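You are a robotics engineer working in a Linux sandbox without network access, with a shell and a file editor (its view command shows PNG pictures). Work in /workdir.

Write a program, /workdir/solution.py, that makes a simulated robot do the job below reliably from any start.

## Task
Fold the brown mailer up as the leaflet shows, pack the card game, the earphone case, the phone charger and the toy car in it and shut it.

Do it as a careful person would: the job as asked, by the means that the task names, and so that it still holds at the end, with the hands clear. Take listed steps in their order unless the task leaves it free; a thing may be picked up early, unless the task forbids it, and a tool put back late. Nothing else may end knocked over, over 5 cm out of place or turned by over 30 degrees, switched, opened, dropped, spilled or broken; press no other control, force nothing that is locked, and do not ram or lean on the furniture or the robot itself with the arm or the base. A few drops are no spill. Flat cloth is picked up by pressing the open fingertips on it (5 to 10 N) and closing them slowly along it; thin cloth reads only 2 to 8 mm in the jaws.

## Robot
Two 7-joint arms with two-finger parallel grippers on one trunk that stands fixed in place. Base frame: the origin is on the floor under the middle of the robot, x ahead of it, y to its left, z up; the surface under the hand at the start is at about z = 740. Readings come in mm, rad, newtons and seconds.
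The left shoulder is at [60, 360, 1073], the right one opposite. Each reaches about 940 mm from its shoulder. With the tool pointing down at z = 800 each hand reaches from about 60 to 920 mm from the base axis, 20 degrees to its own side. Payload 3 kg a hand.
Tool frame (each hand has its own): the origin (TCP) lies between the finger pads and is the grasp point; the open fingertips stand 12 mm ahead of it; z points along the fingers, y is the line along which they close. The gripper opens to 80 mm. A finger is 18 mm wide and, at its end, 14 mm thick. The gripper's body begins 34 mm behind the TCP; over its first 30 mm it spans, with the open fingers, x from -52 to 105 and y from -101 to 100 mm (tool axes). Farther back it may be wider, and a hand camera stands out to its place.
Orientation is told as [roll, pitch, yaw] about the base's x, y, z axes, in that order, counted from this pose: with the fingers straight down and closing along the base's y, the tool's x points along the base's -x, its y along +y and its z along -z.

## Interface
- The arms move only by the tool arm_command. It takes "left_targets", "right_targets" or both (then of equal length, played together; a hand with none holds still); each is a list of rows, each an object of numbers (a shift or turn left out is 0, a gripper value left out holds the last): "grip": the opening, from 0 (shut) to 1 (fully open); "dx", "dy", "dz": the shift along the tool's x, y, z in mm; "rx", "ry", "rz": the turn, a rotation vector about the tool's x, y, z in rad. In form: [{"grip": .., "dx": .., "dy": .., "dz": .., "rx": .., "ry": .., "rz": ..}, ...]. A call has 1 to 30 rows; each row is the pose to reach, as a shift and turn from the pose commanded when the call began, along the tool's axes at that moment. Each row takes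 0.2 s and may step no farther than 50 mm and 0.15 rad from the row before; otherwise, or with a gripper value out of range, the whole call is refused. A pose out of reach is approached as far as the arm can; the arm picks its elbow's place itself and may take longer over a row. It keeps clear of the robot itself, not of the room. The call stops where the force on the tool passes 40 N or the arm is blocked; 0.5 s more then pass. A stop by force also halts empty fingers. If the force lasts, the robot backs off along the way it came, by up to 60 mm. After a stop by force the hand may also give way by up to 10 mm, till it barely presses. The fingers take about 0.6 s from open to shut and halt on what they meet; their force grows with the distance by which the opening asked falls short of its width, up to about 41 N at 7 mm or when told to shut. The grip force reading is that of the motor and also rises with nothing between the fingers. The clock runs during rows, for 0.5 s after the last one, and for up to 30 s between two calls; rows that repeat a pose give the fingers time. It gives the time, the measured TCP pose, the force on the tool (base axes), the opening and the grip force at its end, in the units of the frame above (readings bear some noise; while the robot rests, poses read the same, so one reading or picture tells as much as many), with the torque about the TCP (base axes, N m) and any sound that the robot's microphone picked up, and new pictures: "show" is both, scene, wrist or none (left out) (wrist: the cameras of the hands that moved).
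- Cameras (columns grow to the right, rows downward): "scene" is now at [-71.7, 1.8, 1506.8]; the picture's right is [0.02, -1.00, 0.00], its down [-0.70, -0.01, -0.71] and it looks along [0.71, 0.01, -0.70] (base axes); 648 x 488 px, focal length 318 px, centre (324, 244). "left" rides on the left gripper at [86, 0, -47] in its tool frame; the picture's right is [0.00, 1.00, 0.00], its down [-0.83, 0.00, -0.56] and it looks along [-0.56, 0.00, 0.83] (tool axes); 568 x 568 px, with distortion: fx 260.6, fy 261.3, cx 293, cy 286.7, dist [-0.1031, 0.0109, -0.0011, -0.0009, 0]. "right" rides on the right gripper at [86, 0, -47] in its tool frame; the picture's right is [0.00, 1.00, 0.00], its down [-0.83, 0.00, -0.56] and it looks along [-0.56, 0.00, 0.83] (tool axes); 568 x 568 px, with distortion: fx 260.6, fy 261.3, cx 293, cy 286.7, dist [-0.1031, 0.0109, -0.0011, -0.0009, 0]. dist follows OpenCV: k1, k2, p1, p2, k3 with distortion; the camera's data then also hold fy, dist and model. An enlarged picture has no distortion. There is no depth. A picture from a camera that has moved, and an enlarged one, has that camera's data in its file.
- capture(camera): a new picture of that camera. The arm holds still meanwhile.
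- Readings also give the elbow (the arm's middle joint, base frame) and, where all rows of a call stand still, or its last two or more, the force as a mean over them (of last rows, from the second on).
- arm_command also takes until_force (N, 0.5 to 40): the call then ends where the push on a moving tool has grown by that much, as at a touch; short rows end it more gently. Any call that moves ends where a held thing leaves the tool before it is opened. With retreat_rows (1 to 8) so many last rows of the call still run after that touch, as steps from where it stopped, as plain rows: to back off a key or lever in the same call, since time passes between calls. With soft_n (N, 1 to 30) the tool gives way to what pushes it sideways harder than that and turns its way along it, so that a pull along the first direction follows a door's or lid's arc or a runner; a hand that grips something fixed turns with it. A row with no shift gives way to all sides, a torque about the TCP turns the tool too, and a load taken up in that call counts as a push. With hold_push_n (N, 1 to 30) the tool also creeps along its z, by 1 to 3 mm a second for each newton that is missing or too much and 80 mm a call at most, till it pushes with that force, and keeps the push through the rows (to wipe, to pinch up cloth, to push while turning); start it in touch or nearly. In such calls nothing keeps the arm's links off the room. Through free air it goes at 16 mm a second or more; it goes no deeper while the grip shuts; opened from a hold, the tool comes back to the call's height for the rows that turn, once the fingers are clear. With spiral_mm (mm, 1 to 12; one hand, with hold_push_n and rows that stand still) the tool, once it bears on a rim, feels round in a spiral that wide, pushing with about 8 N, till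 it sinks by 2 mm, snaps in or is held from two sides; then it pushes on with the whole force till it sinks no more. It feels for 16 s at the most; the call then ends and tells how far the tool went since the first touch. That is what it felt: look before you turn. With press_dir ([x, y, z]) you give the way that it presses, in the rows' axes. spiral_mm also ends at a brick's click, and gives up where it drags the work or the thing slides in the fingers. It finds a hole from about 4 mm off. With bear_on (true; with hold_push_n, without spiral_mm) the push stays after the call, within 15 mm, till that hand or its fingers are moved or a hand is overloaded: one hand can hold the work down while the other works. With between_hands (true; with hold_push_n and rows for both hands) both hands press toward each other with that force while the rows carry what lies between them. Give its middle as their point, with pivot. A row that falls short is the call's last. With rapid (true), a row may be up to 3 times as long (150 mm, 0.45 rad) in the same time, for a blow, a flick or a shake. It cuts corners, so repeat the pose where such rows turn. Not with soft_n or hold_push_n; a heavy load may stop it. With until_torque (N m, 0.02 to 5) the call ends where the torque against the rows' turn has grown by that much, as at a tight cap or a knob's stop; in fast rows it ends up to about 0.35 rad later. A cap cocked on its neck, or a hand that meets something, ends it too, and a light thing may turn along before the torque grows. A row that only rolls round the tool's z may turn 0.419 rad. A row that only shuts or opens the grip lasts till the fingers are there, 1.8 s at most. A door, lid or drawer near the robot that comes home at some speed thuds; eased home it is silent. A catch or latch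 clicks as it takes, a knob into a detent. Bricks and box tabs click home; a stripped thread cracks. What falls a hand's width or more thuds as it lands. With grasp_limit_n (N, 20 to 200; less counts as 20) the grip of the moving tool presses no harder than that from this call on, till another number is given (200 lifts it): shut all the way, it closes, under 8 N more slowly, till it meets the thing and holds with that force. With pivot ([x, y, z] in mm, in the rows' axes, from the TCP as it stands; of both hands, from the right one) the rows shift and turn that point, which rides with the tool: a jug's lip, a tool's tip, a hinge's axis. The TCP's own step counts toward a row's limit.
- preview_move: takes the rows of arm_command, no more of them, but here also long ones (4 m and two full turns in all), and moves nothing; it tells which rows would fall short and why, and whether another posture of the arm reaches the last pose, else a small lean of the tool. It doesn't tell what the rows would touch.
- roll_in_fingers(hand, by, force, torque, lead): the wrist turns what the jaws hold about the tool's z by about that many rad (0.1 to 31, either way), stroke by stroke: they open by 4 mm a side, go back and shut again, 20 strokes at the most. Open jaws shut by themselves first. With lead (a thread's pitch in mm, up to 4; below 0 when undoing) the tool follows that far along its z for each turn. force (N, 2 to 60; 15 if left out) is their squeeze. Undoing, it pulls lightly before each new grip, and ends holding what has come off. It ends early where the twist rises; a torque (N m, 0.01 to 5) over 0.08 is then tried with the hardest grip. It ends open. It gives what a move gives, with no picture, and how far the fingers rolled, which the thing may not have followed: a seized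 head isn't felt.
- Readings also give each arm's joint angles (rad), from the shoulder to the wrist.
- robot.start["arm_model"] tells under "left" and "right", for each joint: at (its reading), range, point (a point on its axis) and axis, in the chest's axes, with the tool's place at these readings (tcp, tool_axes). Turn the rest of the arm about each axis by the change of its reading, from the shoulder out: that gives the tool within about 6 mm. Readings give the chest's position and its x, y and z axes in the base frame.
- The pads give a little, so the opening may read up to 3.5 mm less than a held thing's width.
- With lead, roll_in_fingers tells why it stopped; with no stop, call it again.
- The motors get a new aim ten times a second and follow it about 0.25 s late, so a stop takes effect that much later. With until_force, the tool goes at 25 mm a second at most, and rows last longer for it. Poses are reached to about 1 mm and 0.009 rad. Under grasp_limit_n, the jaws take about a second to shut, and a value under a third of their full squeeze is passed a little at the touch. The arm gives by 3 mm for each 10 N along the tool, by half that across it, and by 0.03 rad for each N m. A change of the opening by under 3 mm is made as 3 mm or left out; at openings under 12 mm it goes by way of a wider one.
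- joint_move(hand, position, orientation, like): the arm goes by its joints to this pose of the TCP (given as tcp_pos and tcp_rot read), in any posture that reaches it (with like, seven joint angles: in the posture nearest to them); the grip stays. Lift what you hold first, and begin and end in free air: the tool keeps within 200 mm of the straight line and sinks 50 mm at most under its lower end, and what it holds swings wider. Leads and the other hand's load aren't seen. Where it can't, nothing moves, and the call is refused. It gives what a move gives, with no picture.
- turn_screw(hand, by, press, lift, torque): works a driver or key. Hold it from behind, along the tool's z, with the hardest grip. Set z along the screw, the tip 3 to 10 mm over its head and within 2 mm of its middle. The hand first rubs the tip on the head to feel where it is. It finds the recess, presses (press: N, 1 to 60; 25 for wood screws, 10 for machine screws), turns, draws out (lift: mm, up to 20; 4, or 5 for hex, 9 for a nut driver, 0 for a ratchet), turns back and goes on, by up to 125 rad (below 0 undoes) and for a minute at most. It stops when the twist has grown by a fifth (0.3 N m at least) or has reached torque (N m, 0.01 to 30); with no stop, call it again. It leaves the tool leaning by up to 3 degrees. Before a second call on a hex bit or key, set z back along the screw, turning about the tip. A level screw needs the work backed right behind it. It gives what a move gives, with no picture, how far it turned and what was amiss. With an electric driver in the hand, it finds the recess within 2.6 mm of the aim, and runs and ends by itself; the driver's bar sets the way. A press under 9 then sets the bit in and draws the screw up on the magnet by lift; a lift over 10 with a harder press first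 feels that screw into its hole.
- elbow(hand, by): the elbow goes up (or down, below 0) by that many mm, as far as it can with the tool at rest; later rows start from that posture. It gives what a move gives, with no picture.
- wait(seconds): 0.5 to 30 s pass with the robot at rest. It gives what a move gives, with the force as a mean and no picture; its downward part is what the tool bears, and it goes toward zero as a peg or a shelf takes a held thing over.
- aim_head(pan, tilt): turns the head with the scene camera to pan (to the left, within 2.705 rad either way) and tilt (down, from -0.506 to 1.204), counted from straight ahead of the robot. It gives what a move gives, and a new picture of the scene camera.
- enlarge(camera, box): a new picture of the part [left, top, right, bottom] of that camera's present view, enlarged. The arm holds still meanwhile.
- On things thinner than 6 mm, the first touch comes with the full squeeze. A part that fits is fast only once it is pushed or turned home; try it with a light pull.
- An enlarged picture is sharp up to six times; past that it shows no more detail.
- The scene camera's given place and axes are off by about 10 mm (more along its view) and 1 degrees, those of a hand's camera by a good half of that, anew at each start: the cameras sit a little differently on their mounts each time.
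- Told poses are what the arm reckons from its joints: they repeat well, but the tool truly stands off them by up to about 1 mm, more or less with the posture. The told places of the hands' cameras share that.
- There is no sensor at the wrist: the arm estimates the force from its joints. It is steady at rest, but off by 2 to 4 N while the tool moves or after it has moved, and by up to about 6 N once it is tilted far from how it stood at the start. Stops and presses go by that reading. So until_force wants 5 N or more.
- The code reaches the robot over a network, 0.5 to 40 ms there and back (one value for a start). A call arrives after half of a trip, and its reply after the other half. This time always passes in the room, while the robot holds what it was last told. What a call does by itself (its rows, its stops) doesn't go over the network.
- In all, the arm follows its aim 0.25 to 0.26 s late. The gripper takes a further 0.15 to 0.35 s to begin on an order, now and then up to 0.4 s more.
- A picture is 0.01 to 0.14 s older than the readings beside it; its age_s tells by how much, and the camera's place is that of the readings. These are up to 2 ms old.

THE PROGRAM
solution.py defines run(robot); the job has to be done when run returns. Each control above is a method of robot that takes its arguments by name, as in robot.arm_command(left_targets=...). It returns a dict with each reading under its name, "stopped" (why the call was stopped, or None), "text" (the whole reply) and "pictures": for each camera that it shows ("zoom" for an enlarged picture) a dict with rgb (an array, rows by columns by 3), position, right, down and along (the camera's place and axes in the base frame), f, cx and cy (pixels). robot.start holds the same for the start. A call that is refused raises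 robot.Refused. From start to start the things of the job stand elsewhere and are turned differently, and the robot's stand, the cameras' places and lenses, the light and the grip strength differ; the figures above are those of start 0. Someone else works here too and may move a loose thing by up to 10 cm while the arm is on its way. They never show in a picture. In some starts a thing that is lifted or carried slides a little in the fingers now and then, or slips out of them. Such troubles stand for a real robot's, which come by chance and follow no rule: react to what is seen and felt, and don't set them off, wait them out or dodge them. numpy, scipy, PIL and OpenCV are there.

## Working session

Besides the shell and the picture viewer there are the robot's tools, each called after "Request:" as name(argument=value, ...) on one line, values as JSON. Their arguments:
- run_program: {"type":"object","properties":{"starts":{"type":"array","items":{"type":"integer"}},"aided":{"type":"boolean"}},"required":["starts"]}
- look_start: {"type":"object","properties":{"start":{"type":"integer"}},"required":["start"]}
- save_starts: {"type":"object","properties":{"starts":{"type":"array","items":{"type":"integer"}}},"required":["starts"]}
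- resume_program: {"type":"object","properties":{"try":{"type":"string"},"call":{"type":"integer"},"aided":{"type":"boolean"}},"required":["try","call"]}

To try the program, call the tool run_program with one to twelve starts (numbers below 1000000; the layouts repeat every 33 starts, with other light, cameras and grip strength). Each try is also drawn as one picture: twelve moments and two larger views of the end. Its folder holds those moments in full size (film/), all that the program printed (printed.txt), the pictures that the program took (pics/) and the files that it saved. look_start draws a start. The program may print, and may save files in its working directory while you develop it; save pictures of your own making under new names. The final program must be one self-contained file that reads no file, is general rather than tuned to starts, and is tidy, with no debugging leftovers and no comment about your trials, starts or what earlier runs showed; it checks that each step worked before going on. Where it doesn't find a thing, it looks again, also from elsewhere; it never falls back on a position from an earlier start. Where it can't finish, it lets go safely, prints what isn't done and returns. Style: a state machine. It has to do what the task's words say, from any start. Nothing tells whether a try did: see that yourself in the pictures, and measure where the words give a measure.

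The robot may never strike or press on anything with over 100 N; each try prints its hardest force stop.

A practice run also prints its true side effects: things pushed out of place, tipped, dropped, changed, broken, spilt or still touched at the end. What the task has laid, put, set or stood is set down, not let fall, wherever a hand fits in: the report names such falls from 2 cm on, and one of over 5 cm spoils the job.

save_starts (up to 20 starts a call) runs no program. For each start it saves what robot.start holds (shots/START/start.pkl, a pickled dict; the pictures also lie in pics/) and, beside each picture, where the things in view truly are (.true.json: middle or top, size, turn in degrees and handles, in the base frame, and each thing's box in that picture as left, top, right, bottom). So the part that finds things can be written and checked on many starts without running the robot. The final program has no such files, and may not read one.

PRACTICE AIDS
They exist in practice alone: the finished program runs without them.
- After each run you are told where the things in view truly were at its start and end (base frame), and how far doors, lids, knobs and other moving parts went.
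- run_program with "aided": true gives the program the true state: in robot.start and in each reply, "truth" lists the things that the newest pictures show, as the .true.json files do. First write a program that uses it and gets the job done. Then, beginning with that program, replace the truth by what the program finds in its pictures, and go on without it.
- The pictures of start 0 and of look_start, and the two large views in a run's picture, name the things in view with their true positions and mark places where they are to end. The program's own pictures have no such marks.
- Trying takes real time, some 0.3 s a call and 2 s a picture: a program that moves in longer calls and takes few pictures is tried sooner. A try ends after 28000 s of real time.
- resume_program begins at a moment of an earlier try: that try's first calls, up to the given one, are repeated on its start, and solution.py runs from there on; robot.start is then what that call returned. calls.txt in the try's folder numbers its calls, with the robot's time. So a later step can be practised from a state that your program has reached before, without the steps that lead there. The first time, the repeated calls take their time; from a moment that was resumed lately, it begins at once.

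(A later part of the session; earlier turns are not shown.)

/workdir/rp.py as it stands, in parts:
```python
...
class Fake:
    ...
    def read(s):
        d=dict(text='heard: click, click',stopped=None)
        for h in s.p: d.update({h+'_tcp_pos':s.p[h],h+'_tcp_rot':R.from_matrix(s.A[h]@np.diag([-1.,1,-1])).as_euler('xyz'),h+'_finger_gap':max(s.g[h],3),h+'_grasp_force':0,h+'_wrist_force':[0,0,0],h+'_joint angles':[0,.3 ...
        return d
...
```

View /workdir/pics/m2.png

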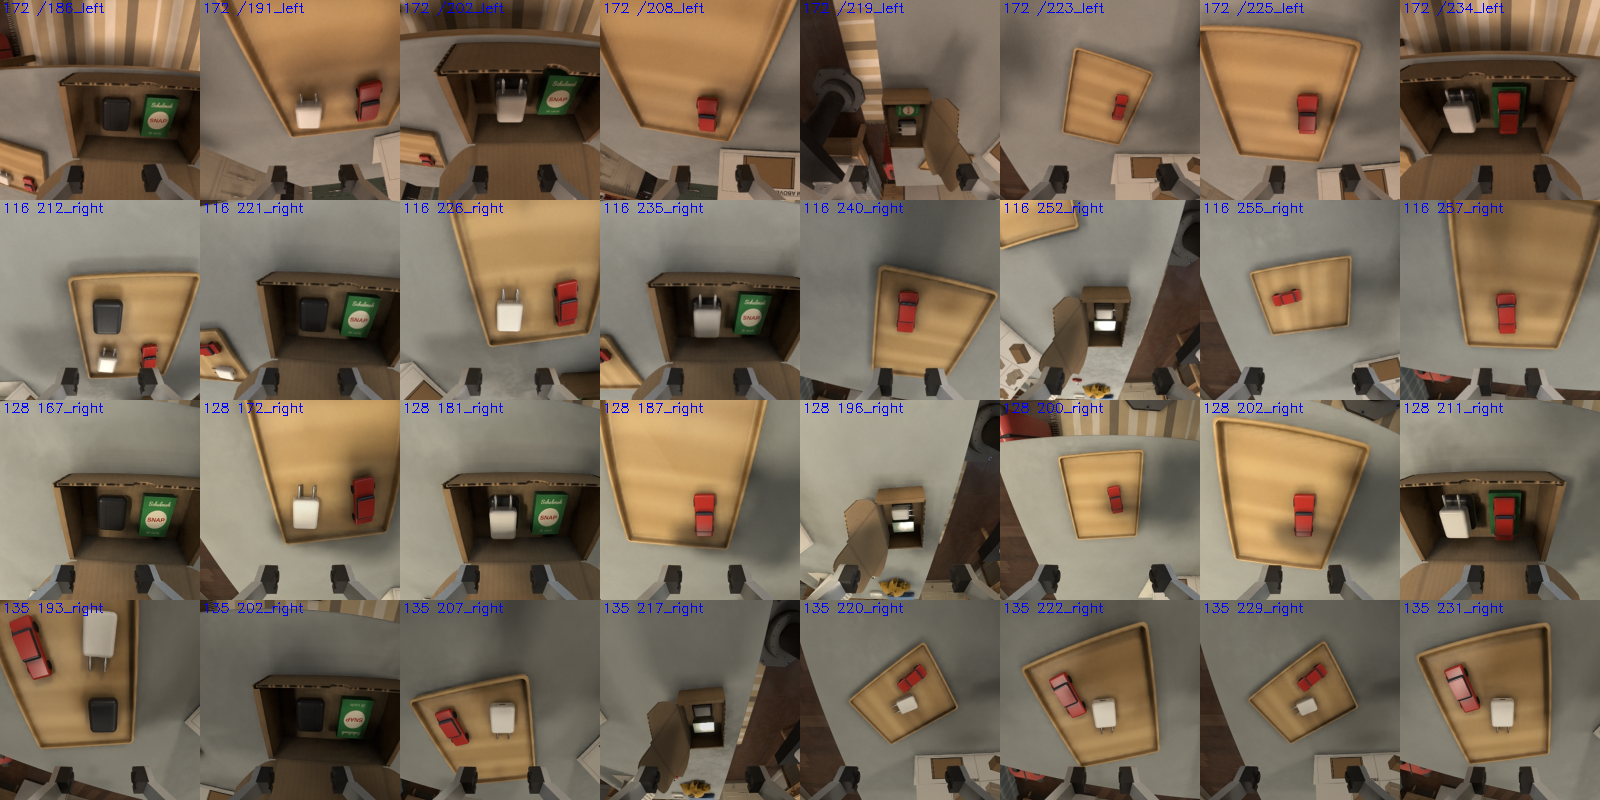

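```bash
cd /workdir && cmp solution.py runs/052_start32/solution.py && echo "identical to tested"; grep -n -i -E "truth|debug|open\(|imwrite|pickle|trial|earlier|TODO|print\(|import " solution.py; sed -n 1,40p solution.py; python - <<'E'
import ast,re
src=open('solution.py').read(); t=ast.parse(src)
names=[n.name for n in ast.walk(t) if isinstance(n,(ast.FunctionDef,ast.ClassDef))]+[x.id for n in t.body if isinstance(n,ast.Assign) for tg in n.targets for x in ast.walk(tg) if isinstance(x,ast.Name)]
print('unused:',[n for n in names if len(re.findall(r'\b'+n+r'\b',src))<2], 'max line',max(map(len,src.splitlines())))
E
sed -n 1,110p src/f_job.py
```

```text
identical to tested
6:import re
7:from collections import Counter, namedtuple
8:from contextlib import suppress
9:from copy import copy
11:import cv2
12:import numpy as np
13:from scipy.spatial.transform import Rotation
1241:                print(f"Trouble with {self.TO_DO[state]}: {error}")
1246:                    print("Not done:", ", ".join(self.TO_DO[name] for name in names[names.index(state):]))
1249:        print("The mailer is folded, packed and shut.")
1290:                print(f"The {HAND[side]} hand could not draw back: {error}")
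"""Folds a flat mailer, packs four things in it and shuts it.

Lengths are in mm and angles in degrees. Most poses are given in the mailer's frame: the origin
lies on the table under the middle of its base, x points to its right, y to its lid and z up.
"""
import re
from collections import Counter, namedtuple
from contextlib import suppress
from copy import copy

import cv2
import numpy as np
from scipy.spatial.transform import Rotation

TABLE_Z = 740.0
LEFT, RIGHT = -1, 1
HAND = {LEFT: "left", RIGHT: "right"}
SHOULDER = {side: np.array([60, -360 * side, 1073 - TABLE_Z]) for side in HAND}


class StepFailed(Exception):
    """A step did not go as it should."""


class FellShort(StepFailed):
    """An arm could not take a pose."""


# ---------------------------------------------------------------- geometry

def vec(*values):
    return np.array(values, float)


def cos_sin(angle):
    return vec(np.cos(np.radians(angle)), np.sin(np.radians(angle)))


def turn(x=0.0, y=0.0, z=0.0):
    """The matrix of a rotation vector."""
unused: [] max line 134


# ---------------------------------------------------------------- the job

LOOK_HEIGHT, HOVER = 250.0, 100.0
TABLE_AREA = (400, 900, -200, 600)
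OVERHANG = 33.0


def both_sides(part, value):
    return {f"{name} {part}": value for name in HAND.values()}


def side_up(side):
    angles = {"front ear": 90, "back ear": 90, "wall": 90, "top": 82, "inner wall": 98}
    return {f"{HAND[side]} {part}": angle for part, angle in angles.items()}


class Job:
    """The state machine. Each state does one step, checks it and names the state that follows."""

    TO_DO = {"survey": "finding the mailer", "align": "laying the blank at the table's edge",
             "front": "folding the front wall", "back": "folding the back wall",
             "left_side": "folding the left side", "right_side": "folding the right side",
             "pack": "packing the four things", "wings": "folding the lid's wings",
             "shut": "shutting the lid", "press": "pressing the lid home"}
    AGAIN_FROM = {"shut": "wings", "press": "wings"}
    TRIES = 5

    def __init__(self, robot):
        self.robot, self.arms = robot, Arms(robot)
        self.cameras = {name: Camera(name) for name in ("left", "right", "scene")}
        self.mailer = self.tray = self.edge = None
        self.loose, self.other_shapes = {}, []
        self.seen, self.packed, self.packer, self.disturbed = {}, [], None, False

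    def run(self):
        state, failures, failed = "survey", Counter(), False
        while state != "done":
            try:
                if failed and state != "survey":
                    self.look()
                state, failed = getattr(self, state)(), False
            except (StepFailed, self.robot.Refused) as error:
                print(f"Trouble with {self.TO_DO[state]}: {error}")
                self.let_go()
                failures[state, len(self.packed)] += 1
                if failures[state, len(self.packed)] == self.TRIES:
                    names = list(self.TO_DO)
                    print("Not done:", ", ".join(self.TO_DO[name] for name in names[names.index(state):]))
                    return
                state, failed = self.AGAIN_FROM.get(state, state), True
        print("The mailer is folded, packed and shut.")

    # ------------------------------------------------------------ getting about

    def go(self, targets, over=0.0):
        """Takes hands to poses in the base frame, by way of a height where one is given."""
        arms, ways = self.arms, {}
        for side, target in targets.items():
            begin, end = arms.here(side), to_frame(target, arms.place)
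            ways[side] = [shifted(p, z=max(over - p.position[2], 0)) for p in (begin, end) if over] + [end, end]
        arms.move(ways, step=48)

    def lookout(self, side, middle, out=150.0, height=LOOK_HEIGHT):
        """A pose beside a point from which the hand's camera looks across it."""
        place = vec(np.clip(middle[0] - 20, 520, 680), middle[1], -90)
        return from_frame(within_reach(side, sided(side, (out, 0, height), 180, 12, 0, 80), place), place)

    def clear_height(self):
        return LOOK_HEIGHT - 15 if "back" in self.mailer else 0.0

    def go_to_lookouts(self, out, height):
        """An arm that has got twisted on its way there is set right, higher up."""
        targets = {side: self.lookout(side, self.middle(), out, height) for side in HAND}
        with suppress(FellShort):
            self.go(targets, self.clear_height())
        for side in filter(self.arms.is_twisted, HAND):
            self.arms.move({side: [shifted(self.arms.here(side), z=80)]}, may_stop=True)
            with suppress(self.robot.Refused):
                self.arms.untwist(side, self.lookout(side, self.middle(), out + 40, 330))
        self.go(targets)

    def let_go(self):
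        """Sets down an item that is still held, opens the jaws a little and draws both hands back."""
        arms = self.arms
        for side in HAND:
            try:
                if side == self.packer and arms.holds(side) and arms.gap(side) > 12:
                    arms.move({side: [shifted(arms.here(side), z=12 - arms.here(side).position[2])]}, step=5, until_force=7)
                wide = arms.here(side, min(arms.gap(side) + 12, 80))
                arms.move({side: [wide] * 3 + [drawn_back(wide, 60)] * bool(wide.position[2] < LOOK_HEIGHT - 30)}, step=15)
            except (StepFailed, self.robot.Refused) as error:
                print(f"The {HAND[side]} hand could not draw back: {error}")

    # ------------------------------------------------------------ looking

    def view(self, name):
        return View(self.cameras[name], self.robot.capture(camera=name)["pictures"][name])

    def head_view(self, pan):
        return View(self.cameras["scene"], self.robot.aim_head(pan=pan, tilt=0.8)["pictures"]["scene"])

    def middle(self):
        return onto_table([(0, 20 if "back" in self.mailer else 55)], place_of(self.mailer))[0]

    def expect(self, shape, *other_shapes):
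        """Notes how the mailer should be folded when it is next seen, and how else it may be."""
        self.mailer.update(shape)
        self.other_shapes = other_shapes
```

Request:
run_program(starts=[103,104,105,107,111,114,117,142,168,149,129,126])

```text
start 103: the program ran to its end; ended at 440 s after 210 calls; force stops 1, the hardest at 40 N; side effects: none; picture: runs/053_start103/film.png
truly, at the start (base frame, mm): brown mailer middle [656.0, 186.0, 741.0], turned 12.0 degrees; card game middle [642.0, -177.0, 753.0], turned 131.0 degrees; brown mailer inside top [655.0, 190.0, 743.0], turned 12.0 degrees; earphone case middle [701.0, -231.0, 755.0], turned -138.0 degrees; phone charger middle [770.0, -164.0, 755.0], turned -144.0 degrees; toy car middle [713.0, -103.0, 754.0], turned -128.0 degrees; brown mailer left back ear middle [527.0, 245.0, 741.0], turned to 0.0 degrees (shut 90.0, open 0.0); brown mailer left lid wing middle [520.0, 332.0, 741.0], turned to 0.0 degrees (shut 90.0, open 0.0); brown mailer left outer wall middle [536.0, 161.0, 741.0], turned to -0.0 degrees (shut 90.0, open 0.0); brown mailer left wall top middle [504.0, 154.0, 741.0], turned to 0.0 degrees (shut 90.0, open 0.0); brown mailer left inner wall middle [473.0, 148.0, 741.0], turned to 0.0 degrees (shut 90.0, open 0.0); brown mailer back wall middle [639.0, 270.0, 741.0], turned to -0.0 degrees (shut 90.0, open 0.0); brown mailer lid middle [622.0, 352.0, 741.0], turned to -0.0 degrees (shut 90.0, open 0.0); brown mailer left front ear middle [561.0, 80.0, 741.0], turned to -0.0 degrees (shut 90.0, open 0.0); brown mailer tuck flap middle [605.0, 430.0, 741.0], turned to -0.0 degrees (shut 90.0, open 0.0); brown mailer front wall middle [673.0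, 102.0, 741.0], turned to 0.0 degrees (shut 90.0, open 0.0)
truly, at the end (base frame, mm): brown mailer right wall top middle [565.0, 72.0, 800.0], turned to 82.5 degrees (shut 90.0, open 0.0); brown mailer left wall top middle [574.0, 252.0, 800.0], turned to 83.5 degrees (shut 90.0, open 0.0); brown mailer right lid wing middle [566.0, 84.0, 776.0], turned to 101.5 degrees (shut 90.0, open 0.0); brown mailer right outer wall middle [565.0, 68.0, 771.0], turned to 89.6 degrees (shut 90.0, open 0.0); brown mailer right inner wall middle [565.0, 75.0, 772.0], turned to 96.8 degrees (shut 90.0, open 0.0); brown mailer left lid wing middle [574.0, 239.0, 776.0], turned to 103.2 degrees (shut 90.0, open 0.0); brown mailer left outer wall middle [574.0, 255.0, 771.0], turned to 89.6 degrees (shut 90.0, open 0.0); brown mailer left inner wall middle [574.0, 248.0, 772.0], turned to 95.8 degrees (shut 90.0, open 0.0); brown mailer lid middle [570.0, 162.0, 797.0], turned to 91.4 degrees (shut 90.0, open 0.0); brown mailer back wall middle [625.0, 159.0, 771.0], turned to 91.0 degrees (shut 90.0, open 0.0); brown mailer front wall middle [512.0, 165.0, 770.0], turned to 89.3 degrees (shut 90.0, open 0.0); lost property tray middle [707.0, -167.0, 748.0], turned 136.0 degrees
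truly, parts that move: brown mailer left back ear turns from 90 (shut) to 0 (open) degrees: 0 at the start, -33.8 to 167.4 on the way, 89.5 at the end; brown mailer left lid wing turns from 90 (shut) to 0 (open) degrees: 0 at the start, 0 to 172 on the way, 103.2 at the end; brown mailer left outer wall turns from 90 (shut) to 0 (open) degrees: -0 at the start, -1.9 to 90.1 on the way, 89.6 at the end; brown mailer left wall top turns from 90 (shut) to 0 (open) degrees: 0 at the start, 0 to 85.3 on the way, 83.5 at the end; brown mailer left inner wall turns from 90 (shut) to 0 (open) degrees: 0 at the start, 0 to 109.6 on the way, 95.8 at the end; brown mailer back wall turns from 90 (shut) to 0 (open) degrees: -0 at the start, -0 to 149.6 on the way, 91 at the end; brown mailer lid turns from 90 (shut) to 0 (open) degrees: -0 at the start, -19.1 to 91.4 on the way, 91.4 at the end; brown mailer left front ear turns from 90 (shut) to 0 (open) degrees: -0 at the start, -17.2 to 172 on the way, 89.5 at the end
The mailer is folded, packed and shut.

start 104: the program ran to its end; ended at 481 s after 241 calls; force stops 0; side effects: none; picture: runs/053_start104/film.png
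truly, at the start (base frame, mm): brown mailer middle [606.0, 231.0, 741.0], turned -96.0 degrees; card game middle [690.0, -148.0, 753.0], turned -98.0 degrees; brown mailer inside top [610.0, 231.0, 743.0], turned -96.0 degrees; earphone case middle [691.0, -68.0, 755.0], turned -7.0 degrees; phone charger middle [595.0, -61.0, 755.0], turned -13.0 degrees; toy car middle [588.0, -144.0, 754.0], turned 3.0 degrees; brown mailer left front ear middle [533.0, 354.0, 741.0], turned to -0.0 degrees (shut 90.0, open 0.0); brown mailer front wall middle [521.0, 240.0, 741.0], turned to 0.0 degrees (shut 90.0, open 0.0); brown mailer left outer wall middle [618.0, 353.0, 741.0], turned to -0.0 degrees (shut 90.0, open 0.0); brown mailer left wall top middle [621.0, 385.0, 741.0], turned to 0.0 degrees (shut 90.0, open 0.0); brown mailer left inner wall middle [624.0, 417.0, 741.0], turned to 0.0 degrees (shut 90.0, open 0.0); brown mailer left back ear middle [701.0, 337.0, 741.0], turned to 0.0 degrees (shut 90.0, open 0.0); brown mailer back wall middle [691.0, 223.0, 741.0], turned to -0.0 degrees (shut 90.0, open 0.0); brown mailer right front ear middle [511.0, 125.0, 741.0], turned to -0.0 degrees (shut 90.0, open 0.0); brown mailer right outer wall middle [594.0, 109.0, 741.0], turned to -0.0 degrees (shut 90.0, open 0.0); lost property tray middle [639.0, -106.0, 748.0], turned -93.0 degrees
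truly, at the end (base frame, mm): brown mailer right wall top middle [558.0, 88.0, 800.0], turned to 82.4 degrees (shut 90.0, open 0.0); brown mailer left wall top middle [551.0, 268.0, 800.0], turned to 83.4 degrees (shut 90.0, open 0.0); brown mailer right lid wing middle [558.0, 100.0, 776.0], turned to 101.3 degrees (shut 90.0, open 0.0); brown mailer right outer wall middle [558.0, 85.0, 771.0], turned to 89.6 degrees (shut 90.0, open 0.0); brown mailer left lid wing middle [552.0, 255.0, 776.0], turned to 103.2 degrees (shut 90.0, open 0.0); brown mailer right inner wall middle [558.0, 92.0, 772.0], turned to 96.8 degrees (shut 90.0, open 0.0); brown mailer left outer wall middle [551.0, 272.0, 771.0], turned to 89.6 degrees (shut 90.0, open 0.0); brown mailer left inner wall middle [551.0, 265.0, 772.0], turned to 95.9 degrees (shut 90.0, open 0.0); brown mailer lid middle [555.0, 178.0, 797.0], turned to 91.3 degrees (shut 90.0, open 0.0); brown mailer front wall middle [498.0, 176.0, 770.0], turned to 89.3 degrees (shut 90.0, open 0.0); brown mailer back wall middle [610.0, 180.0, 771.0], turned to 91.1 degrees (shut 90.0, open 0.0); lost property tray middle [639.0, -106.0, 748.0], turned -93.0 degrees
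truly, parts that move: brown mailer left front ear turns from 90 (shut) to 0 (open) degrees: -0 at the start, -17.2 to 172 on the way, 89.5 at the end; brown mailer front wall turns from 90 (shut) to 0 (open) degrees: 0 at the start, 0 to 142.5 on the way, 89.3 at the end; brown mailer left outer wall turns from 90 (shut) to 0 (open) degrees: -0 at the start, -1.5 to 90.1 on the way, 89.6 at the end; brown mailer left wall top turns from 90 (shut) to 0 (open) degrees: 0 at the start, 0 to 84.7 on the way, 83.4 at the end; brown mailer left inner wall turns from 90 (shut) to 0 (open) degrees: 0 at the start, 0 to 110.7 on the way, 95.9 at the end; brown mailer left back ear turns from 90 (shut) to 0 (open) degrees: 0 at the start, -35.5 to 164.9 on the way, 89.5 at the end; brown mailer back wall turns from 90 (shut) to 0 (open) degrees: -0 at the start, -0 to 150 on the way, 91.1 at the end; brown mailer right front ear turns from 90 (shut) to 0 (open) degrees: -0 at the start, -17.2 to 171.2 on the way, 89.5 at the end
Trouble with packing the four things: the earphone case is not between the fingers
The mailer is folded, packed and shut.

start 105: the program ran to its end; ended at 421 s after 199 calls; force stops 0; side effects: none; picture: runs/053_start105/film.png
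truly, at the start (base frame, mm): brown mailer middle [687.0, 45.0, 741.0], turned 35.0 degrees; card game middle [776.0, -242.0, 753.0], turned -46.0 degrees; brown mailer inside top [685.0, 48.0, 743.0], turned 35.0 degrees; earphone case middle [715.0, -190.0, 755.0], turned 45.0 degrees; phone charger middle [649.0, -260.0, 755.0], turned 39.0 degrees; toy car middle [709.0, -318.0, 754.0], turned 55.0 degrees; brown mailer left inner wall middle [534.0, -62.0, 741.0], turned to 0.0 degrees (shut 90.0, open 0.0); brown mailer left lid wing middle [505.0, 126.0, 741.0], turned to 0.0 degrees (shut 90.0, open 0.0); brown mailer left wall top middle [560.0, -44.0, 741.0], turned to 0.0 degrees (shut 90.0, open 0.0); brown mailer left back ear middle [545.0, 48.0, 741.0], turned to 0.0 degrees (shut 90.0, open 0.0); brown mailer left front ear middle [641.0, -90.0, 741.0], turned to -0.0 degrees (shut 90.0, open 0.0); lost property tray middle [712.0, -254.0, 748.0], turned -41.0 degrees; brown mailer left outer wall middle [586.0, -25.0, 741.0], turned to -0.0 degrees (shut 90.0, open 0.0); brown mailer lid middle [590.0, 184.0, 741.0], turned to -0.0 degrees (shut 90.0, open 0.0); brown mailer tuck flap middle [544.0, 250.0, 741.0], turned to -0.0 degrees (shut 90.0, open 0.0); brown mailer back wall middle [638.0, 115.0, 741.0], turned to -0.0 degrees (shut 90.0, open 0.0)
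truly, at the end (base frame, mm): brown mailer left wall top middle [545.0, 261.0, 800.0], turned to 82.3 degrees (shut 90.0, open 0.0); brown mailer right wall top middle [561.0, 82.0, 800.0], turned to 86.0 degrees (shut 90.0, open 0.0); brown mailer left lid wing middle [547.0, 248.0, 776.0], turned to 103.2 degrees (shut 90.0, open 0.0); brown mailer left outer wall middle [545.0, 265.0, 771.0], turned to 89.6 degrees (shut 90.0, open 0.0); brown mailer left inner wall middle [545.0, 258.0, 772.0], turned to 96.9 degrees (shut 90.0, open 0.0); brown mailer right lid wing middle [560.0, 94.0, 776.0], turned to 101.3 degrees (shut 90.0, open 0.0); brown mailer right outer wall middle [561.0, 78.0, 771.0], turned to 89.5 degrees (shut 90.0, open 0.0); brown mailer right inner wall middle [561.0, 86.0, 771.0], turned to 93.2 degrees (shut 90.0, open 0.0); brown mailer lid middle [554.0, 172.0, 797.0], turned to 91.3 degrees (shut 90.0, open 0.0); brown mailer back wall middle [609.0, 177.0, 771.0], turned to 91.1 degrees (shut 90.0, open 0.0); brown mailer front wall middle [496.0, 166.0, 770.0], turned to 89.2 degrees (shut 90.0, open 0.0); lost property tray middle [712.0, -254.0, 748.0], turned -41.0 degrees; toy boat middle [800.0, 600.0, 757.0], turned -20.0 degrees
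truly, parts that move: brown mailer left inner wall turns from 90 (shut) to 0 (open) degrees: 0 at the start, 0 to 109 on the way, 96.9 at the end; brown mailer left lid wing turns from 90 (shut) to 0 (open) degrees: 0 at the start, 0 to 172 on the way, 103.2 at the end; brown mailer left wall top turns from 90 (shut) to 0 (open) degrees: 0 at the start, 0 to 84.9 on the way, 82.3 at the end; brown mailer left back ear turns from 90 (shut) to 0 (open) degrees: 0 at the start, -53.6 to 172 on the way, 89.5 at the end; brown mailer left front ear turns from 90 (shut) to 0 (open) degrees: -0 at the start, -13.3 to 170.9 on the way, 89.5 at the end; brown mailer left outer wall turns from 90 (shut) to 0 (open) degrees: -0 at the start, -0.4 to 90.3 on the way, 89.6 at the end; brown mailer lid turns from 90 (shut) to 0 (open) degrees: -0 at the start, -21.6 to 91.3 on the way, 91.3 at the end; brown mailer tuck flap turns from 90 (shut) to 0 (open) degrees: -0 at the start, -1.3 to 106.5 on the way, 88.3 at the end
The mailer is folded, packed and shut.

start 107: the program ran to its end; ended at 500 s after 240 calls; force stops 2, the hardest at 40 N; side effects: none; picture: runs/053_start107/film.png
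truly, at the start (base frame, mm): brown mailer middle [651.0, 183.0, 741.0], turned 38.0 degrees; card game middle [668.0, -205.0, 753.0], turned -136.0 degrees; brown mailer inside top [648.0, 186.0, 743.0], turned 38.0 degrees; earphone case middle [719.0, -143.0, 755.0], turned -45.0 degrees; phone charger middle [649.0, -77.0, 755.0], turned -51.0 degrees; toy car middle [591.0, -137.0, 754.0], turned -35.0 degrees; lost property tray middle [655.0, -140.0, 748.0], turned -131.0 degrees; brown mailer left back ear middle [508.0, 180.0, 741.0], turned to 0.0 degrees (shut 90.0, open 0.0); brown mailer left lid wing middle [465.0, 255.0, 741.0], turned to 0.0 degrees (shut 90.0, open 0.0); brown mailer back wall middle [598.0, 251.0, 741.0], turned to -0.0 degrees (shut 90.0, open 0.0); brown mailer lid middle [547.0, 318.0, 741.0], turned to -0.0 degrees (shut 90.0, open 0.0); brown mailer left outer wall middle [553.0, 108.0, 741.0], turned to -0.0 degrees (shut 90.0, open 0.0); brown mailer left wall top middle [528.0, 89.0, 741.0], turned to 0.0 degrees (shut 90.0, open 0.0); brown mailer left inner wall middle [503.0, 69.0, 741.0], turned to 0.0 degrees (shut 90.0, open 0.0); brown mailer tuck flap middle [498.0, 381.0, 741.0], turned to -0.0 degrees (shut 90.0, open 0.0); brown mailer right lid wing middle [629.0, 381.0, 741.0], turned to 0.0 degrees (shut 90.0, open 0.0)
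truly, at the end (base frame, mm): brown mailer left wall top middle [564.0, 271.0, 800.0], turned to 84.1 degrees (shut 90.0, open 0.0); brown mailer right wall top middle [564.0, 91.0, 800.0], turned to 83.1 degrees (shut 90.0, open 0.0); brown mailer left lid wing middle [565.0, 258.0, 776.0], turned to 103.2 degrees (shut 90.0, open 0.0); brown mailer right lid wing middle [564.0, 103.0, 776.0], turned to 101.1 degrees (shut 90.0, open 0.0); brown mailer left outer wall middle [564.0, 274.0, 771.0], turned to 89.5 degrees (shut 90.0, open 0.0); brown mailer right outer wall middle [564.0, 87.0, 771.0], turned to 89.6 degrees (shut 90.0, open 0.0); brown mailer left inner wall middle [564.0, 267.0, 772.0], turned to 95.1 degrees (shut 90.0, open 0.0); brown mailer right inner wall middle [564.0, 94.0, 772.0], turned to 96.1 degrees (shut 90.0, open 0.0); brown mailer lid middle [565.0, 181.0, 797.0], turned to 91.4 degrees (shut 90.0, open 0.0); brown mailer back wall middle [620.0, 181.0, 771.0], turned to 91.0 degrees (shut 90.0, open 0.0); brown mailer front wall middle [507.0, 181.0, 770.0], turned to 89.3 degrees (shut 90.0, open 0.0); lost property tray middle [658.0, -155.0, 748.0], turned -131.0 degrees
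truly, parts that move: brown mailer left back ear turns from 90 (shut) to 0 (open) degrees: 0 at the start, -36.4 to 165.7 on the way, 89.5 at the end; brown mailer left lid wing turns from 90 (shut) to 0 (open) degrees: 0 at the start, 0 to 172 on the way, 103.2 at the end; brown mailer back wall turns from 90 (shut) to 0 (open) degrees: -0 at the start, -0 to 150.2 on the way, 91 at the end; brown mailer lid turns from 90 (shut) to 0 (open) degrees: -0 at the start, -18.4 to 91.4 on the way, 91.4 at the end; brown mailer left outer wall turns from 90 (shut) to 0 (open) degrees: -0 at the start, -0.6 to 90.2 on the way, 89.5 at the end; brown mailer left wall top turns from 90 (shut) to 0 (open) degrees: 0 at the start, 0 to 84.6 on the way, 84.1 at the end; brown mailer left inner wall turns from 90 (shut) to 0 (open) degrees: 0 at the start, 0 to 110.3 on the way, 95.1 at the end; brown mailer tuck flap turns from 90 (shut) to 0 (open) degrees: -0 at the start, -1.2 to 108.1 on the way, 88.1 at the end
Trouble with folding the back wall: the back wall does not stay up
The mailer is folded, packed and shut.

start 111: the program ran to its end; ended at 448 s after 224 calls; force stops 0; side effects: none; picture: runs/053_start111/film.png
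truly, at the start (base frame, mm): brown mailer middle [547.0, 221.0, 741.0], turned -98.0 degrees; card game middle [591.0, -89.0, 753.0], turned 93.0 degrees; brown mailer inside top [551.0, 220.0, 743.0], turned -98.0 degrees; earphone case middle [604.0, -168.0, 755.0], turned -176.0 degrees; phone charger middle [699.0, -158.0, 755.0], turned 178.0 degrees; toy car middle [692.0, -75.0, 754.0], turned -166.0 degrees; brown mailer front wall middle [462.0, 232.0, 741.0], turned to 0.0 degrees (shut 90.0, open 0.0); brown mailer left outer wall middle [563.0, 342.0, 741.0], turned to -0.0 degrees (shut 90.0, open 0.0); brown mailer back wall middle [632.0, 210.0, 741.0], turned to -0.0 degrees (shut 90.0, open 0.0); brown mailer left front ear middle [478.0, 346.0, 741.0], turned to -0.0 degrees (shut 90.0, open 0.0); brown mailer left wall top middle [567.0, 374.0, 741.0], turned to 0.0 degrees (shut 90.0, open 0.0); brown mailer left back ear middle [645.0, 324.0, 741.0], turned to 0.0 degrees (shut 90.0, open 0.0); brown mailer right outer wall middle [530.0, 99.0, 741.0], turned to -0.0 degrees (shut 90.0, open 0.0); brown mailer right front ear middle [448.0, 118.0, 741.0], turned to -0.0 degrees (shut 90.0, open 0.0); brown mailer left inner wall middle [571.0, 406.0, 741.0], turned to 0.0 degrees (shut 90.0, open 0.0); brown mailer right back ear middle [615.0, 96.0, 741.0], turned to 0.0 degrees (shut 90.0, open 0.0)
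truly, at the end (base frame, mm): brown mailer left wall top middle [554.0, 270.0, 800.0], turned to 83.1 degrees (shut 90.0, open 0.0); brown mailer right wall top middle [556.0, 90.0, 800.0], turned to 83.1 degrees (shut 90.0, open 0.0); brown mailer left lid wing middle [554.0, 257.0, 776.0], turned to 103.2 degrees (shut 90.0, open 0.0); brown mailer left outer wall middle [554.0, 273.0, 771.0], turned to 89.6 degrees (shut 90.0, open 0.0); brown mailer left inner wall middle [554.0, 266.0, 772.0], turned to 96.1 degrees (shut 90.0, open 0.0); brown mailer right lid wing middle [556.0, 102.0, 776.0], turned to 101.1 degrees (shut 90.0, open 0.0); brown mailer right outer wall middle [556.0, 86.0, 771.0], turned to 89.6 degrees (shut 90.0, open 0.0); brown mailer right inner wall middle [556.0, 93.0, 772.0], turned to 96.1 degrees (shut 90.0, open 0.0); brown mailer lid middle [555.0, 180.0, 797.0], turned to 91.3 degrees (shut 90.0, open 0.0); brown mailer back wall middle [611.0, 180.0, 771.0], turned to 91.1 degrees (shut 90.0, open 0.0); brown mailer front wall middle [498.0, 179.0, 770.0], turned to 89.2 degrees (shut 90.0, open 0.0); lost property tray middle [648.0, -121.0, 748.0], turned 98.0 degrees; mailer leaflet middle [967.0, 251.0, 873.0], turned -100.0 degrees
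truly, parts that move: brown mailer front wall turns from 90 (shut) to 0 (open) degrees: 0 at the start, 0 to 141.6 on the way, 89.2 at the end; brown mailer left outer wall turns from 90 (shut) to 0 (open) degrees: -0 at the start, -1.8 to 90.4 on the way, 89.6 at the end; brown mailer back wall turns from 90 (shut) to 0 (open) degrees: -0 at the start, -0 to 150.2 on the way, 91.1 at the end; brown mailer left front ear turns from 90 (shut) to 0 (open) degrees: -0 at the start, -14.2 to 172 on the way, 89.5 at the end; brown mailer left wall top turns from 90 (shut) to 0 (open) degrees: 0 at the start, 0 to 83.8 on the way, 83.1 at the end; brown mailer left back ear turns from 90 (shut) to 0 (open) degrees: 0 at the start, -36.4 to 171.1 on the way, 89.5 at the end; brown mailer right outer wall turns from 90 (shut) to 0 (open) degrees: -0 at the start, -0 to 90.4 on the way, 89.6 at the end; brown mailer right front ear turns from 90 (shut) to 0 (open) degrees: -0 at the start, -14.2 to 172 on the way, 89.5 at the end
The mailer is folded, packed and shut.

start 114: the program ran to its end; ended at 463 s after 193 calls; force stops 6, the hardest at 56 N; side effects: none; picture: runs/053_start114/film.png
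truly, at the start (base frame, mm): brown mailer middle [569.0, 243.0, 741.0], turned -57.0 degrees; card game middle [640.0, -118.0, 753.0], turned -10.0 degrees; brown mailer inside top [572.0, 245.0, 743.0], turned -57.0 degrees; earphone case middle [561.0, -114.0, 755.0], turned 81.0 degrees; phone charger middle [549.0, -209.0, 755.0], turned 75.0 degrees; toy car middle [632.0, -220.0, 754.0], turned 91.0 degrees; lost property tray middle [596.0, -167.0, 748.0], turned -5.0 degrees; brown mailer back wall middle [641.0, 290.0, 741.0], turned to -0.0 degrees (shut 90.0, open 0.0); brown mailer left back ear middle [577.0, 385.0, 741.0], turned to 0.0 degrees (shut 90.0, open 0.0); brown mailer lid middle [711.0, 335.0, 741.0], turned to -0.0 degrees (shut 90.0, open 0.0); brown mailer left outer wall middle [502.0, 346.0, 741.0], turned to -0.0 degrees (shut 90.0, open 0.0); brown mailer left lid wing middle [656.0, 422.0, 741.0], turned to 0.0 degrees (shut 90.0, open 0.0); brown mailer left wall top middle [485.0, 373.0, 741.0], turned to 0.0 degrees (shut 90.0, open 0.0); brown mailer right back ear middle [702.0, 193.0, 741.0], turned to 0.0 degrees (shut 90.0, open 0.0); brown mailer left inner wall middle [467.0, 400.0, 741.0], turned to 0.0 degrees (shut 90.0, open 0.0); brown mailer front wall middle [497.0, 197.0, 741.0], turned to 0.0 degrees (shut 90.0, open 0.0)
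truly, at the end (base frame, mm): brown mailer middle [555.0, 170.0, 741.0], turned -92.0 degrees; card game middle [631.0, -138.0, 753.0], turned -4.0 degrees; brown mailer inside top [559.0, 170.0, 743.0], turned -92.0 degrees; earphone case middle [551.0, -141.0, 755.0], turned 87.0 degrees; phone charger middle [548.0, -237.0, 755.0], turned 81.0 degrees; toy car middle [632.0, -240.0, 754.0], turned 97.0 degrees; brown mailer left lid wing middle [660.0, 270.0, 845.0], turned to -1.3 degrees (shut 90.0, open 0.0); brown mailer right front ear middle [490.0, 58.0, 769.0], turned to -0.9 degrees (shut 90.0, open 0.0); brown mailer left inner wall middle [561.0, 317.0, 782.0], turned to 4.1 degrees (shut 90.0, open 0.0); brown mailer left front ear middle [519.0, 275.0, 772.0], turned to 56.7 degrees (shut 90.0, open 0.0); brown mailer left back ear middle [600.0, 264.0, 775.0], turned to 77.6 degrees (shut 90.0, open 0.0); brown mailer right lid wing middle [652.0, 63.0, 846.0], turned to 0.1 degrees (shut 90.0, open 0.0); brown mailer right outer wall middle [550.0, 48.0, 742.0], turned to 0.5 degrees (shut 90.0, open 0.0); brown mailer left wall top middle [561.0, 321.0, 750.0], turned to 88.4 degrees (shut 90.0, open 0.0); brown mailer left outer wall middle [560.0, 293.0, 744.0], turned to 4.9 degrees (shut 90.0, open 0.0); brown mailer lid middle [655.0, 166.0, 845.0], turned to -12.1 degrees (shut 90.0, open 0.0)
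truly, parts that move: brown mailer back wall turns from 90 (shut) to 0 (open) degrees: -0 at the start, -0 to 143.1 on the way, 72.9 at the end; brown mailer left back ear turns from 90 (shut) to 0 (open) degrees: 0 at the start, -14.7 to 168.2 on the way, 77.6 at the end; brown mailer lid turns from 90 (shut) to 0 (open) degrees: -0 at the start, -12.4 to 3.3 on the way, -12.1 at the end; brown mailer left outer wall turns from 90 (shut) to 0 (open) degrees: -0 at the start, -7.9 to 91.3 on the way, 4.9 at the end; brown mailer left lid wing turns from 90 (shut) to 0 (open) degrees: 0 at the start, -1.4 to 2.7 on the way, -1.3 at the end; brown mailer left wall top turns from 90 (shut) to 0 (open) degrees: 0 at the start, -0.6 to 162.1 on the way, 88.4 at the end; brown mailer right back ear turns from 90 (shut) to 0 (open) degrees: 0 at the start, -14.7 to 0.4 on the way, 0.4 at the end; brown mailer left inner wall turns from 90 (shut) to 0 (open) degrees: 0 at the start, -32 to 111.2 on the way, 4.1 at the end
Trouble with folding the left side: the tabs did not click into their slots
Trouble with folding the left side: the back ear does not stand along the side
Trouble with folding the left side: a hand did not reach its pose
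The left hand could not draw back: a hand did not reach its pose
Trouble with folding the left side: the tabs did not click into their slots
Trouble with folding the left side: the tabs did not click into their slots
Not done: folding the left side, folding the right side, packing the four things, folding the lid's wings, shutting the lid, pressing the lid home

start 117: the program ran to its end; ended at 465 s after 227 calls; force stops 0; side effects: none; picture: runs/053_start117/film.png
truly, at the start (base frame, mm): brown mailer middle [639.0, 239.0, 741.0], turned -70.0 degrees; card game middle [708.0, -209.0, 753.0], turned -150.0 degrees; brown mailer inside top [643.0, 241.0, 743.0], turned -70.0 degrees; earphone case middle [772.0, -162.0, 755.0], turned -59.0 degrees; phone charger middle [720.0, -81.0, 755.0], turned -65.0 degrees; toy car middle [649.0, -125.0, 754.0], turned -49.0 degrees; brown mailer front wall middle [559.0, 210.0, 741.0], turned to 0.0 degrees (shut 90.0, open 0.0); brown mailer left front ear middle [521.0, 318.0, 741.0], turned to -0.0 degrees (shut 90.0, open 0.0); brown mailer right front ear middle [600.0, 102.0, 741.0], turned to -0.0 degrees (shut 90.0, open 0.0); brown mailer left outer wall middle [597.0, 354.0, 741.0], turned to -0.0 degrees (shut 90.0, open 0.0); brown mailer right outer wall middle [682.0, 124.0, 741.0], turned to -0.0 degrees (shut 90.0, open 0.0); brown mailer back wall middle [720.0, 269.0, 741.0], turned to -0.0 degrees (shut 90.0, open 0.0); brown mailer left wall top middle [586.0, 385.0, 741.0], turned to 0.0 degrees (shut 90.0, open 0.0); brown mailer right wall top middle [693.0, 94.0, 741.0], turned to 0.0 degrees (shut 90.0, open 0.0); lost property tray middle [711.0, -144.0,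 748.0], turned -145.0 degrees; brown mailer left inner wall middle [575.0, 414.0, 741.0], turned to 0.0 degrees (shut 90.0, open 0.0)
truly, at the end (base frame, mm): brown mailer right wall top middle [565.0, 5.0, 800.0], turned to 84.8 degrees (shut 90.0, open 0.0); brown mailer left wall top middle [569.0, 186.0, 800.0], turned to 84.7 degrees (shut 90.0, open 0.0); brown mailer right lid wing middle [565.0, 17.0, 776.0], turned to 101.0 degrees (shut 90.0, open 0.0); brown mailer right outer wall middle [565.0, 2.0, 771.0], turned to 89.5 degrees (shut 90.0, open 0.0); brown mailer left lid wing middle [569.0, 173.0, 776.0], turned to 103.2 degrees (shut 90.0, open 0.0); brown mailer right inner wall middle [565.0, 9.0, 772.0], turned to 94.5 degrees (shut 90.0, open 0.0); brown mailer left outer wall middle [569.0, 189.0, 771.0], turned to 89.5 degrees (shut 90.0, open 0.0); brown mailer left inner wall middle [569.0, 182.0, 772.0], turned to 94.6 degrees (shut 90.0, open 0.0); brown mailer lid middle [567.0, 95.0, 797.0], turned to 91.2 degrees (shut 90.0, open 0.0); brown mailer back wall middle [623.0, 94.0, 771.0], turned to 91.2 degrees (shut 90.0, open 0.0); brown mailer front wall middle [510.0, 97.0, 770.0], turned to 89.2 degrees (shut 90.0, open 0.0); lost property tray middle [711.0, -144.0, 748.0], turned -145.0 degrees
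truly, parts that move: brown mailer front wall turns from 90 (shut) to 0 (open) degrees: 0 at the start, 0 to 142 on the way, 89.2 at the end; brown mailer left front ear turns from 90 (shut) to 0 (open) degrees: -0 at the start, -15 to 172 on the way, 89.5 at the end; brown mailer right front ear turns from 90 (shut) to 0 (open) degrees: -0 at the start, -15 to 172 on the way, 89.5 at the end; brown mailer left outer wall turns from 90 (shut) to 0 (open) degrees: -0 at the start, -1.7 to 90.4 on the way, 89.5 at the end; brown mailer right outer wall turns from 90 (shut) to 0 (open) degrees: -0 at the start, -0 to 90.3 on the way, 89.5 at the end; brown mailer back wall turns from 90 (shut) to 0 (open) degrees: -0 at the start, -0 to 151.3 on the way, 91.2 at the end; brown mailer left wall top turns from 90 (shut) to 0 (open) degrees: 0 at the start, 0 to 84.8 on the way, 84.7 at the end; brown mailer right wall top turns from 90 (shut) to 0 (open) degrees: 0 at the start, 0 to 88.6 on the way, 84.8 at the end
The mailer is folded, packed and shut.

start 142: the program ran to its end; ended at 484 s after 223 calls; force stops 0; side effects: none; picture: runs/053_start142/film.png
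truly, at the start (base frame, mm): brown mailer middle [678.0, 263.0, 741.0], turned 11.0 degrees; card game middle [612.0, -33.0, 753.0], turned 150.0 degrees; brown mailer inside top [677.0, 267.0, 743.0], turned 11.0 degrees; earphone case middle [686.0, -65.0, 755.0], turned -119.0 degrees; phone charger middle [729.0, 20.0, 755.0], turned -125.0 degrees; toy car middle [655.0, 59.0, 754.0], turned -109.0 degrees; brown mailer left lid wing middle [544.0, 410.0, 741.0], turned to 0.0 degrees (shut 90.0, open 0.0); brown mailer left back ear middle [549.0, 323.0, 741.0], turned to 0.0 degrees (shut 90.0, open 0.0); brown mailer lid middle [645.0, 429.0, 741.0], turned to -0.0 degrees (shut 90.0, open 0.0); brown mailer back wall middle [661.0, 347.0, 741.0], turned to -0.0 degrees (shut 90.0, open 0.0); brown mailer left outer wall middle [557.0, 239.0, 741.0], turned to -0.0 degrees (shut 90.0, open 0.0); brown mailer left wall top middle [526.0, 233.0, 741.0], turned to -0.0 degrees (shut 90.0, open 0.0); brown mailer tuck flap middle [630.0, 508.0, 741.0], turned to -0.0 degrees (shut 90.0, open 0.0); brown mailer left inner wall middle [495.0, 227.0, 741.0], turned to -0.0 degrees (shut 90.0, open 0.0); lost property tray middle [671.0, -3.0, 748.0], turned 155.0 degrees; brown mailer right lid wing middle [746.0, 450.0, 741.0], turned to 0.0 degrees (shut 90.0, open 0.0)
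truly, at the end (base frame, mm): brown mailer right wall top middle [538.0, 118.0, 800.0], turned to 81.5 degrees (shut 90.0, open 0.0); brown mailer left wall top middle [551.0, 297.0, 800.0], turned to 83.4 degrees (shut 90.0, open 0.0); brown mailer right lid wing middle [539.0, 130.0, 776.0], turned to 101.1 degrees (shut 90.0, open 0.0); brown mailer left lid wing middle [551.0, 284.0, 776.0], turned to 103.2 degrees (shut 90.0, open 0.0); brown mailer right outer wall middle [538.0, 114.0, 771.0], turned to 89.6 degrees (shut 90.0, open 0.0); brown mailer left outer wall middle [552.0, 301.0, 771.0], turned to 89.6 degrees (shut 90.0, open 0.0); brown mailer right inner wall middle [538.0, 121.0, 772.0], turned to 97.7 degrees (shut 90.0, open 0.0); brown mailer left inner wall middle [551.0, 294.0, 772.0], turned to 95.9 degrees (shut 90.0, open 0.0); brown mailer lid middle [545.0, 207.0, 797.0], turned to 91.3 degrees (shut 90.0, open 0.0); brown mailer back wall middle [600.0, 203.0, 771.0], turned to 91.1 degrees (shut 90.0, open 0.0); brown mailer front wall middle [488.0, 212.0, 770.0], turned to 89.3 degrees (shut 90.0, open 0.0); lost property tray middle [671.0, -3.0, 748.0], turned 155.0 degrees
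truly, parts that move: brown mailer left lid wing turns from 90 (shut) to 0 (open) degrees: 0 at the start, 0 to 172 on the way, 103.2 at the end; brown mailer left back ear turns from 90 (shut) to 0 (open) degrees: 0 at the start, -32.4 to 166.9 on the way, 89.5 at the end; brown mailer lid turns from 90 (shut) to 0 (open) degrees: -0 at the start, -18.3 to 91.3 on the way, 91.3 at the end; brown mailer back wall turns from 90 (shut) to 0 (open) degrees: -0 at the start, -0 to 149.3 on the way, 91.1 at the end; brown mailer left outer wall turns from 90 (shut) to 0 (open) degrees: -0 at the start, -1.9 to 90.4 on the way, 89.6 at the end; brown mailer left wall top turns from 90 (shut) to 0 (open) degrees: -0 at the start, -0 to 83.5 on the way, 83.4 at the end; brown mailer tuck flap turns from 90 (shut) to 0 (open) degrees: -0 at the start, -0.2 to 107.6 on the way, 88.2 at the end; brown mailer left inner wall turns from 90 (shut) to 0 (open) degrees: -0 at the start, -0 to 110.4 on the way, 95.9 at the end
The mailer is folded, packed and shut.

start 168: the program ran to its end; ended at 425 s after 201 calls; force stops 0; side effects: none; picture: runs/053_start168/film.png
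truly, at the start (base frame, mm): brown mailer middle [608.0, 56.0, 741.0], turned 3.0 degrees; card game middle [704.0, -373.0, 753.0], turned -151.0 degrees; brown mailer inside top [608.0, 60.0, 743.0], turned 3.0 degrees; earphone case middle [769.0, -326.0, 755.0], turned -60.0 degrees; phone charger middle [717.0, -245.0, 755.0], turned -66.0 degrees; toy car middle [646.0, -289.0, 754.0], turned -50.0 degrees; brown mailer left outer wall middle [486.0, 49.0, 741.0], turned to -0.0 degrees (shut 90.0, open 0.0); brown mailer left wall top middle [453.0, 47.0, 741.0], turned to -0.0 degrees (shut 90.0, open 0.0); brown mailer left inner wall middle [422.0, 45.0, 741.0], turned to -0.0 degrees (shut 90.0, open 0.0); brown mailer left front ear middle [498.0, -35.0, 741.0], turned to -0.0 degrees (shut 90.0, open 0.0); brown mailer left back ear middle [488.0, 133.0, 741.0], turned to 0.0 degrees (shut 90.0, open 0.0); brown mailer front wall middle [613.0, -29.0, 741.0], turned to 0.0 degrees (shut 90.0, open 0.0); brown mailer back wall middle [603.0, 142.0, 741.0], turned to -0.0 degrees (shut 90.0, open 0.0); brown mailer left lid wing middle [495.0, 220.0, 741.0], turned to 0.0 degrees (shut 90.0, open 0.0); lost property tray middle [708.0, -307.0, 748.0], turned -146.0 degrees; brown mailer lid middle [598.0, 225.0, 741.0], turned to -0.0 degrees (shut 90.0, open 0.0)
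truly, at the end (base frame, mm): brown mailer left wall top middle [554.0, 242.0, 800.0], turned to 83.6 degrees (shut 90.0, open 0.0); brown mailer right wall top middle [572.0, 63.0, 800.0], turned to 85.0 degrees (shut 90.0, open 0.0); brown mailer left lid wing middle [556.0, 229.0, 776.0], turned to 103.2 degrees (shut 90.0, open 0.0); brown mailer left outer wall middle [554.0, 246.0, 771.0], turned to 89.6 degrees (shut 90.0, open 0.0); brown mailer left inner wall middle [554.0, 238.0, 772.0], turned to 95.7 degrees (shut 90.0, open 0.0); brown mailer right lid wing middle [571.0, 75.0, 776.0], turned to 101.2 degrees (shut 90.0, open 0.0); brown mailer right outer wall middle [572.0, 59.0, 771.0], turned to 89.5 degrees (shut 90.0, open 0.0); brown mailer right inner wall middle [572.0, 67.0, 772.0], turned to 94.3 degrees (shut 90.0, open 0.0); brown mailer lid middle [563.0, 153.0, 797.0], turned to 91.5 degrees (shut 90.0, open 0.0); brown mailer back wall middle [619.0, 158.0, 771.0], turned to 91.0 degrees (shut 90.0, open 0.0); brown mailer front wall middle [506.0, 147.0, 770.0], turned to 89.3 degrees (shut 90.0, open 0.0); lost property tray middle [708.0, -307.0, 748.0], turned -146.0 degrees; toy boat middle [750.0, 600.0, 757.0], turned -20.0 degrees
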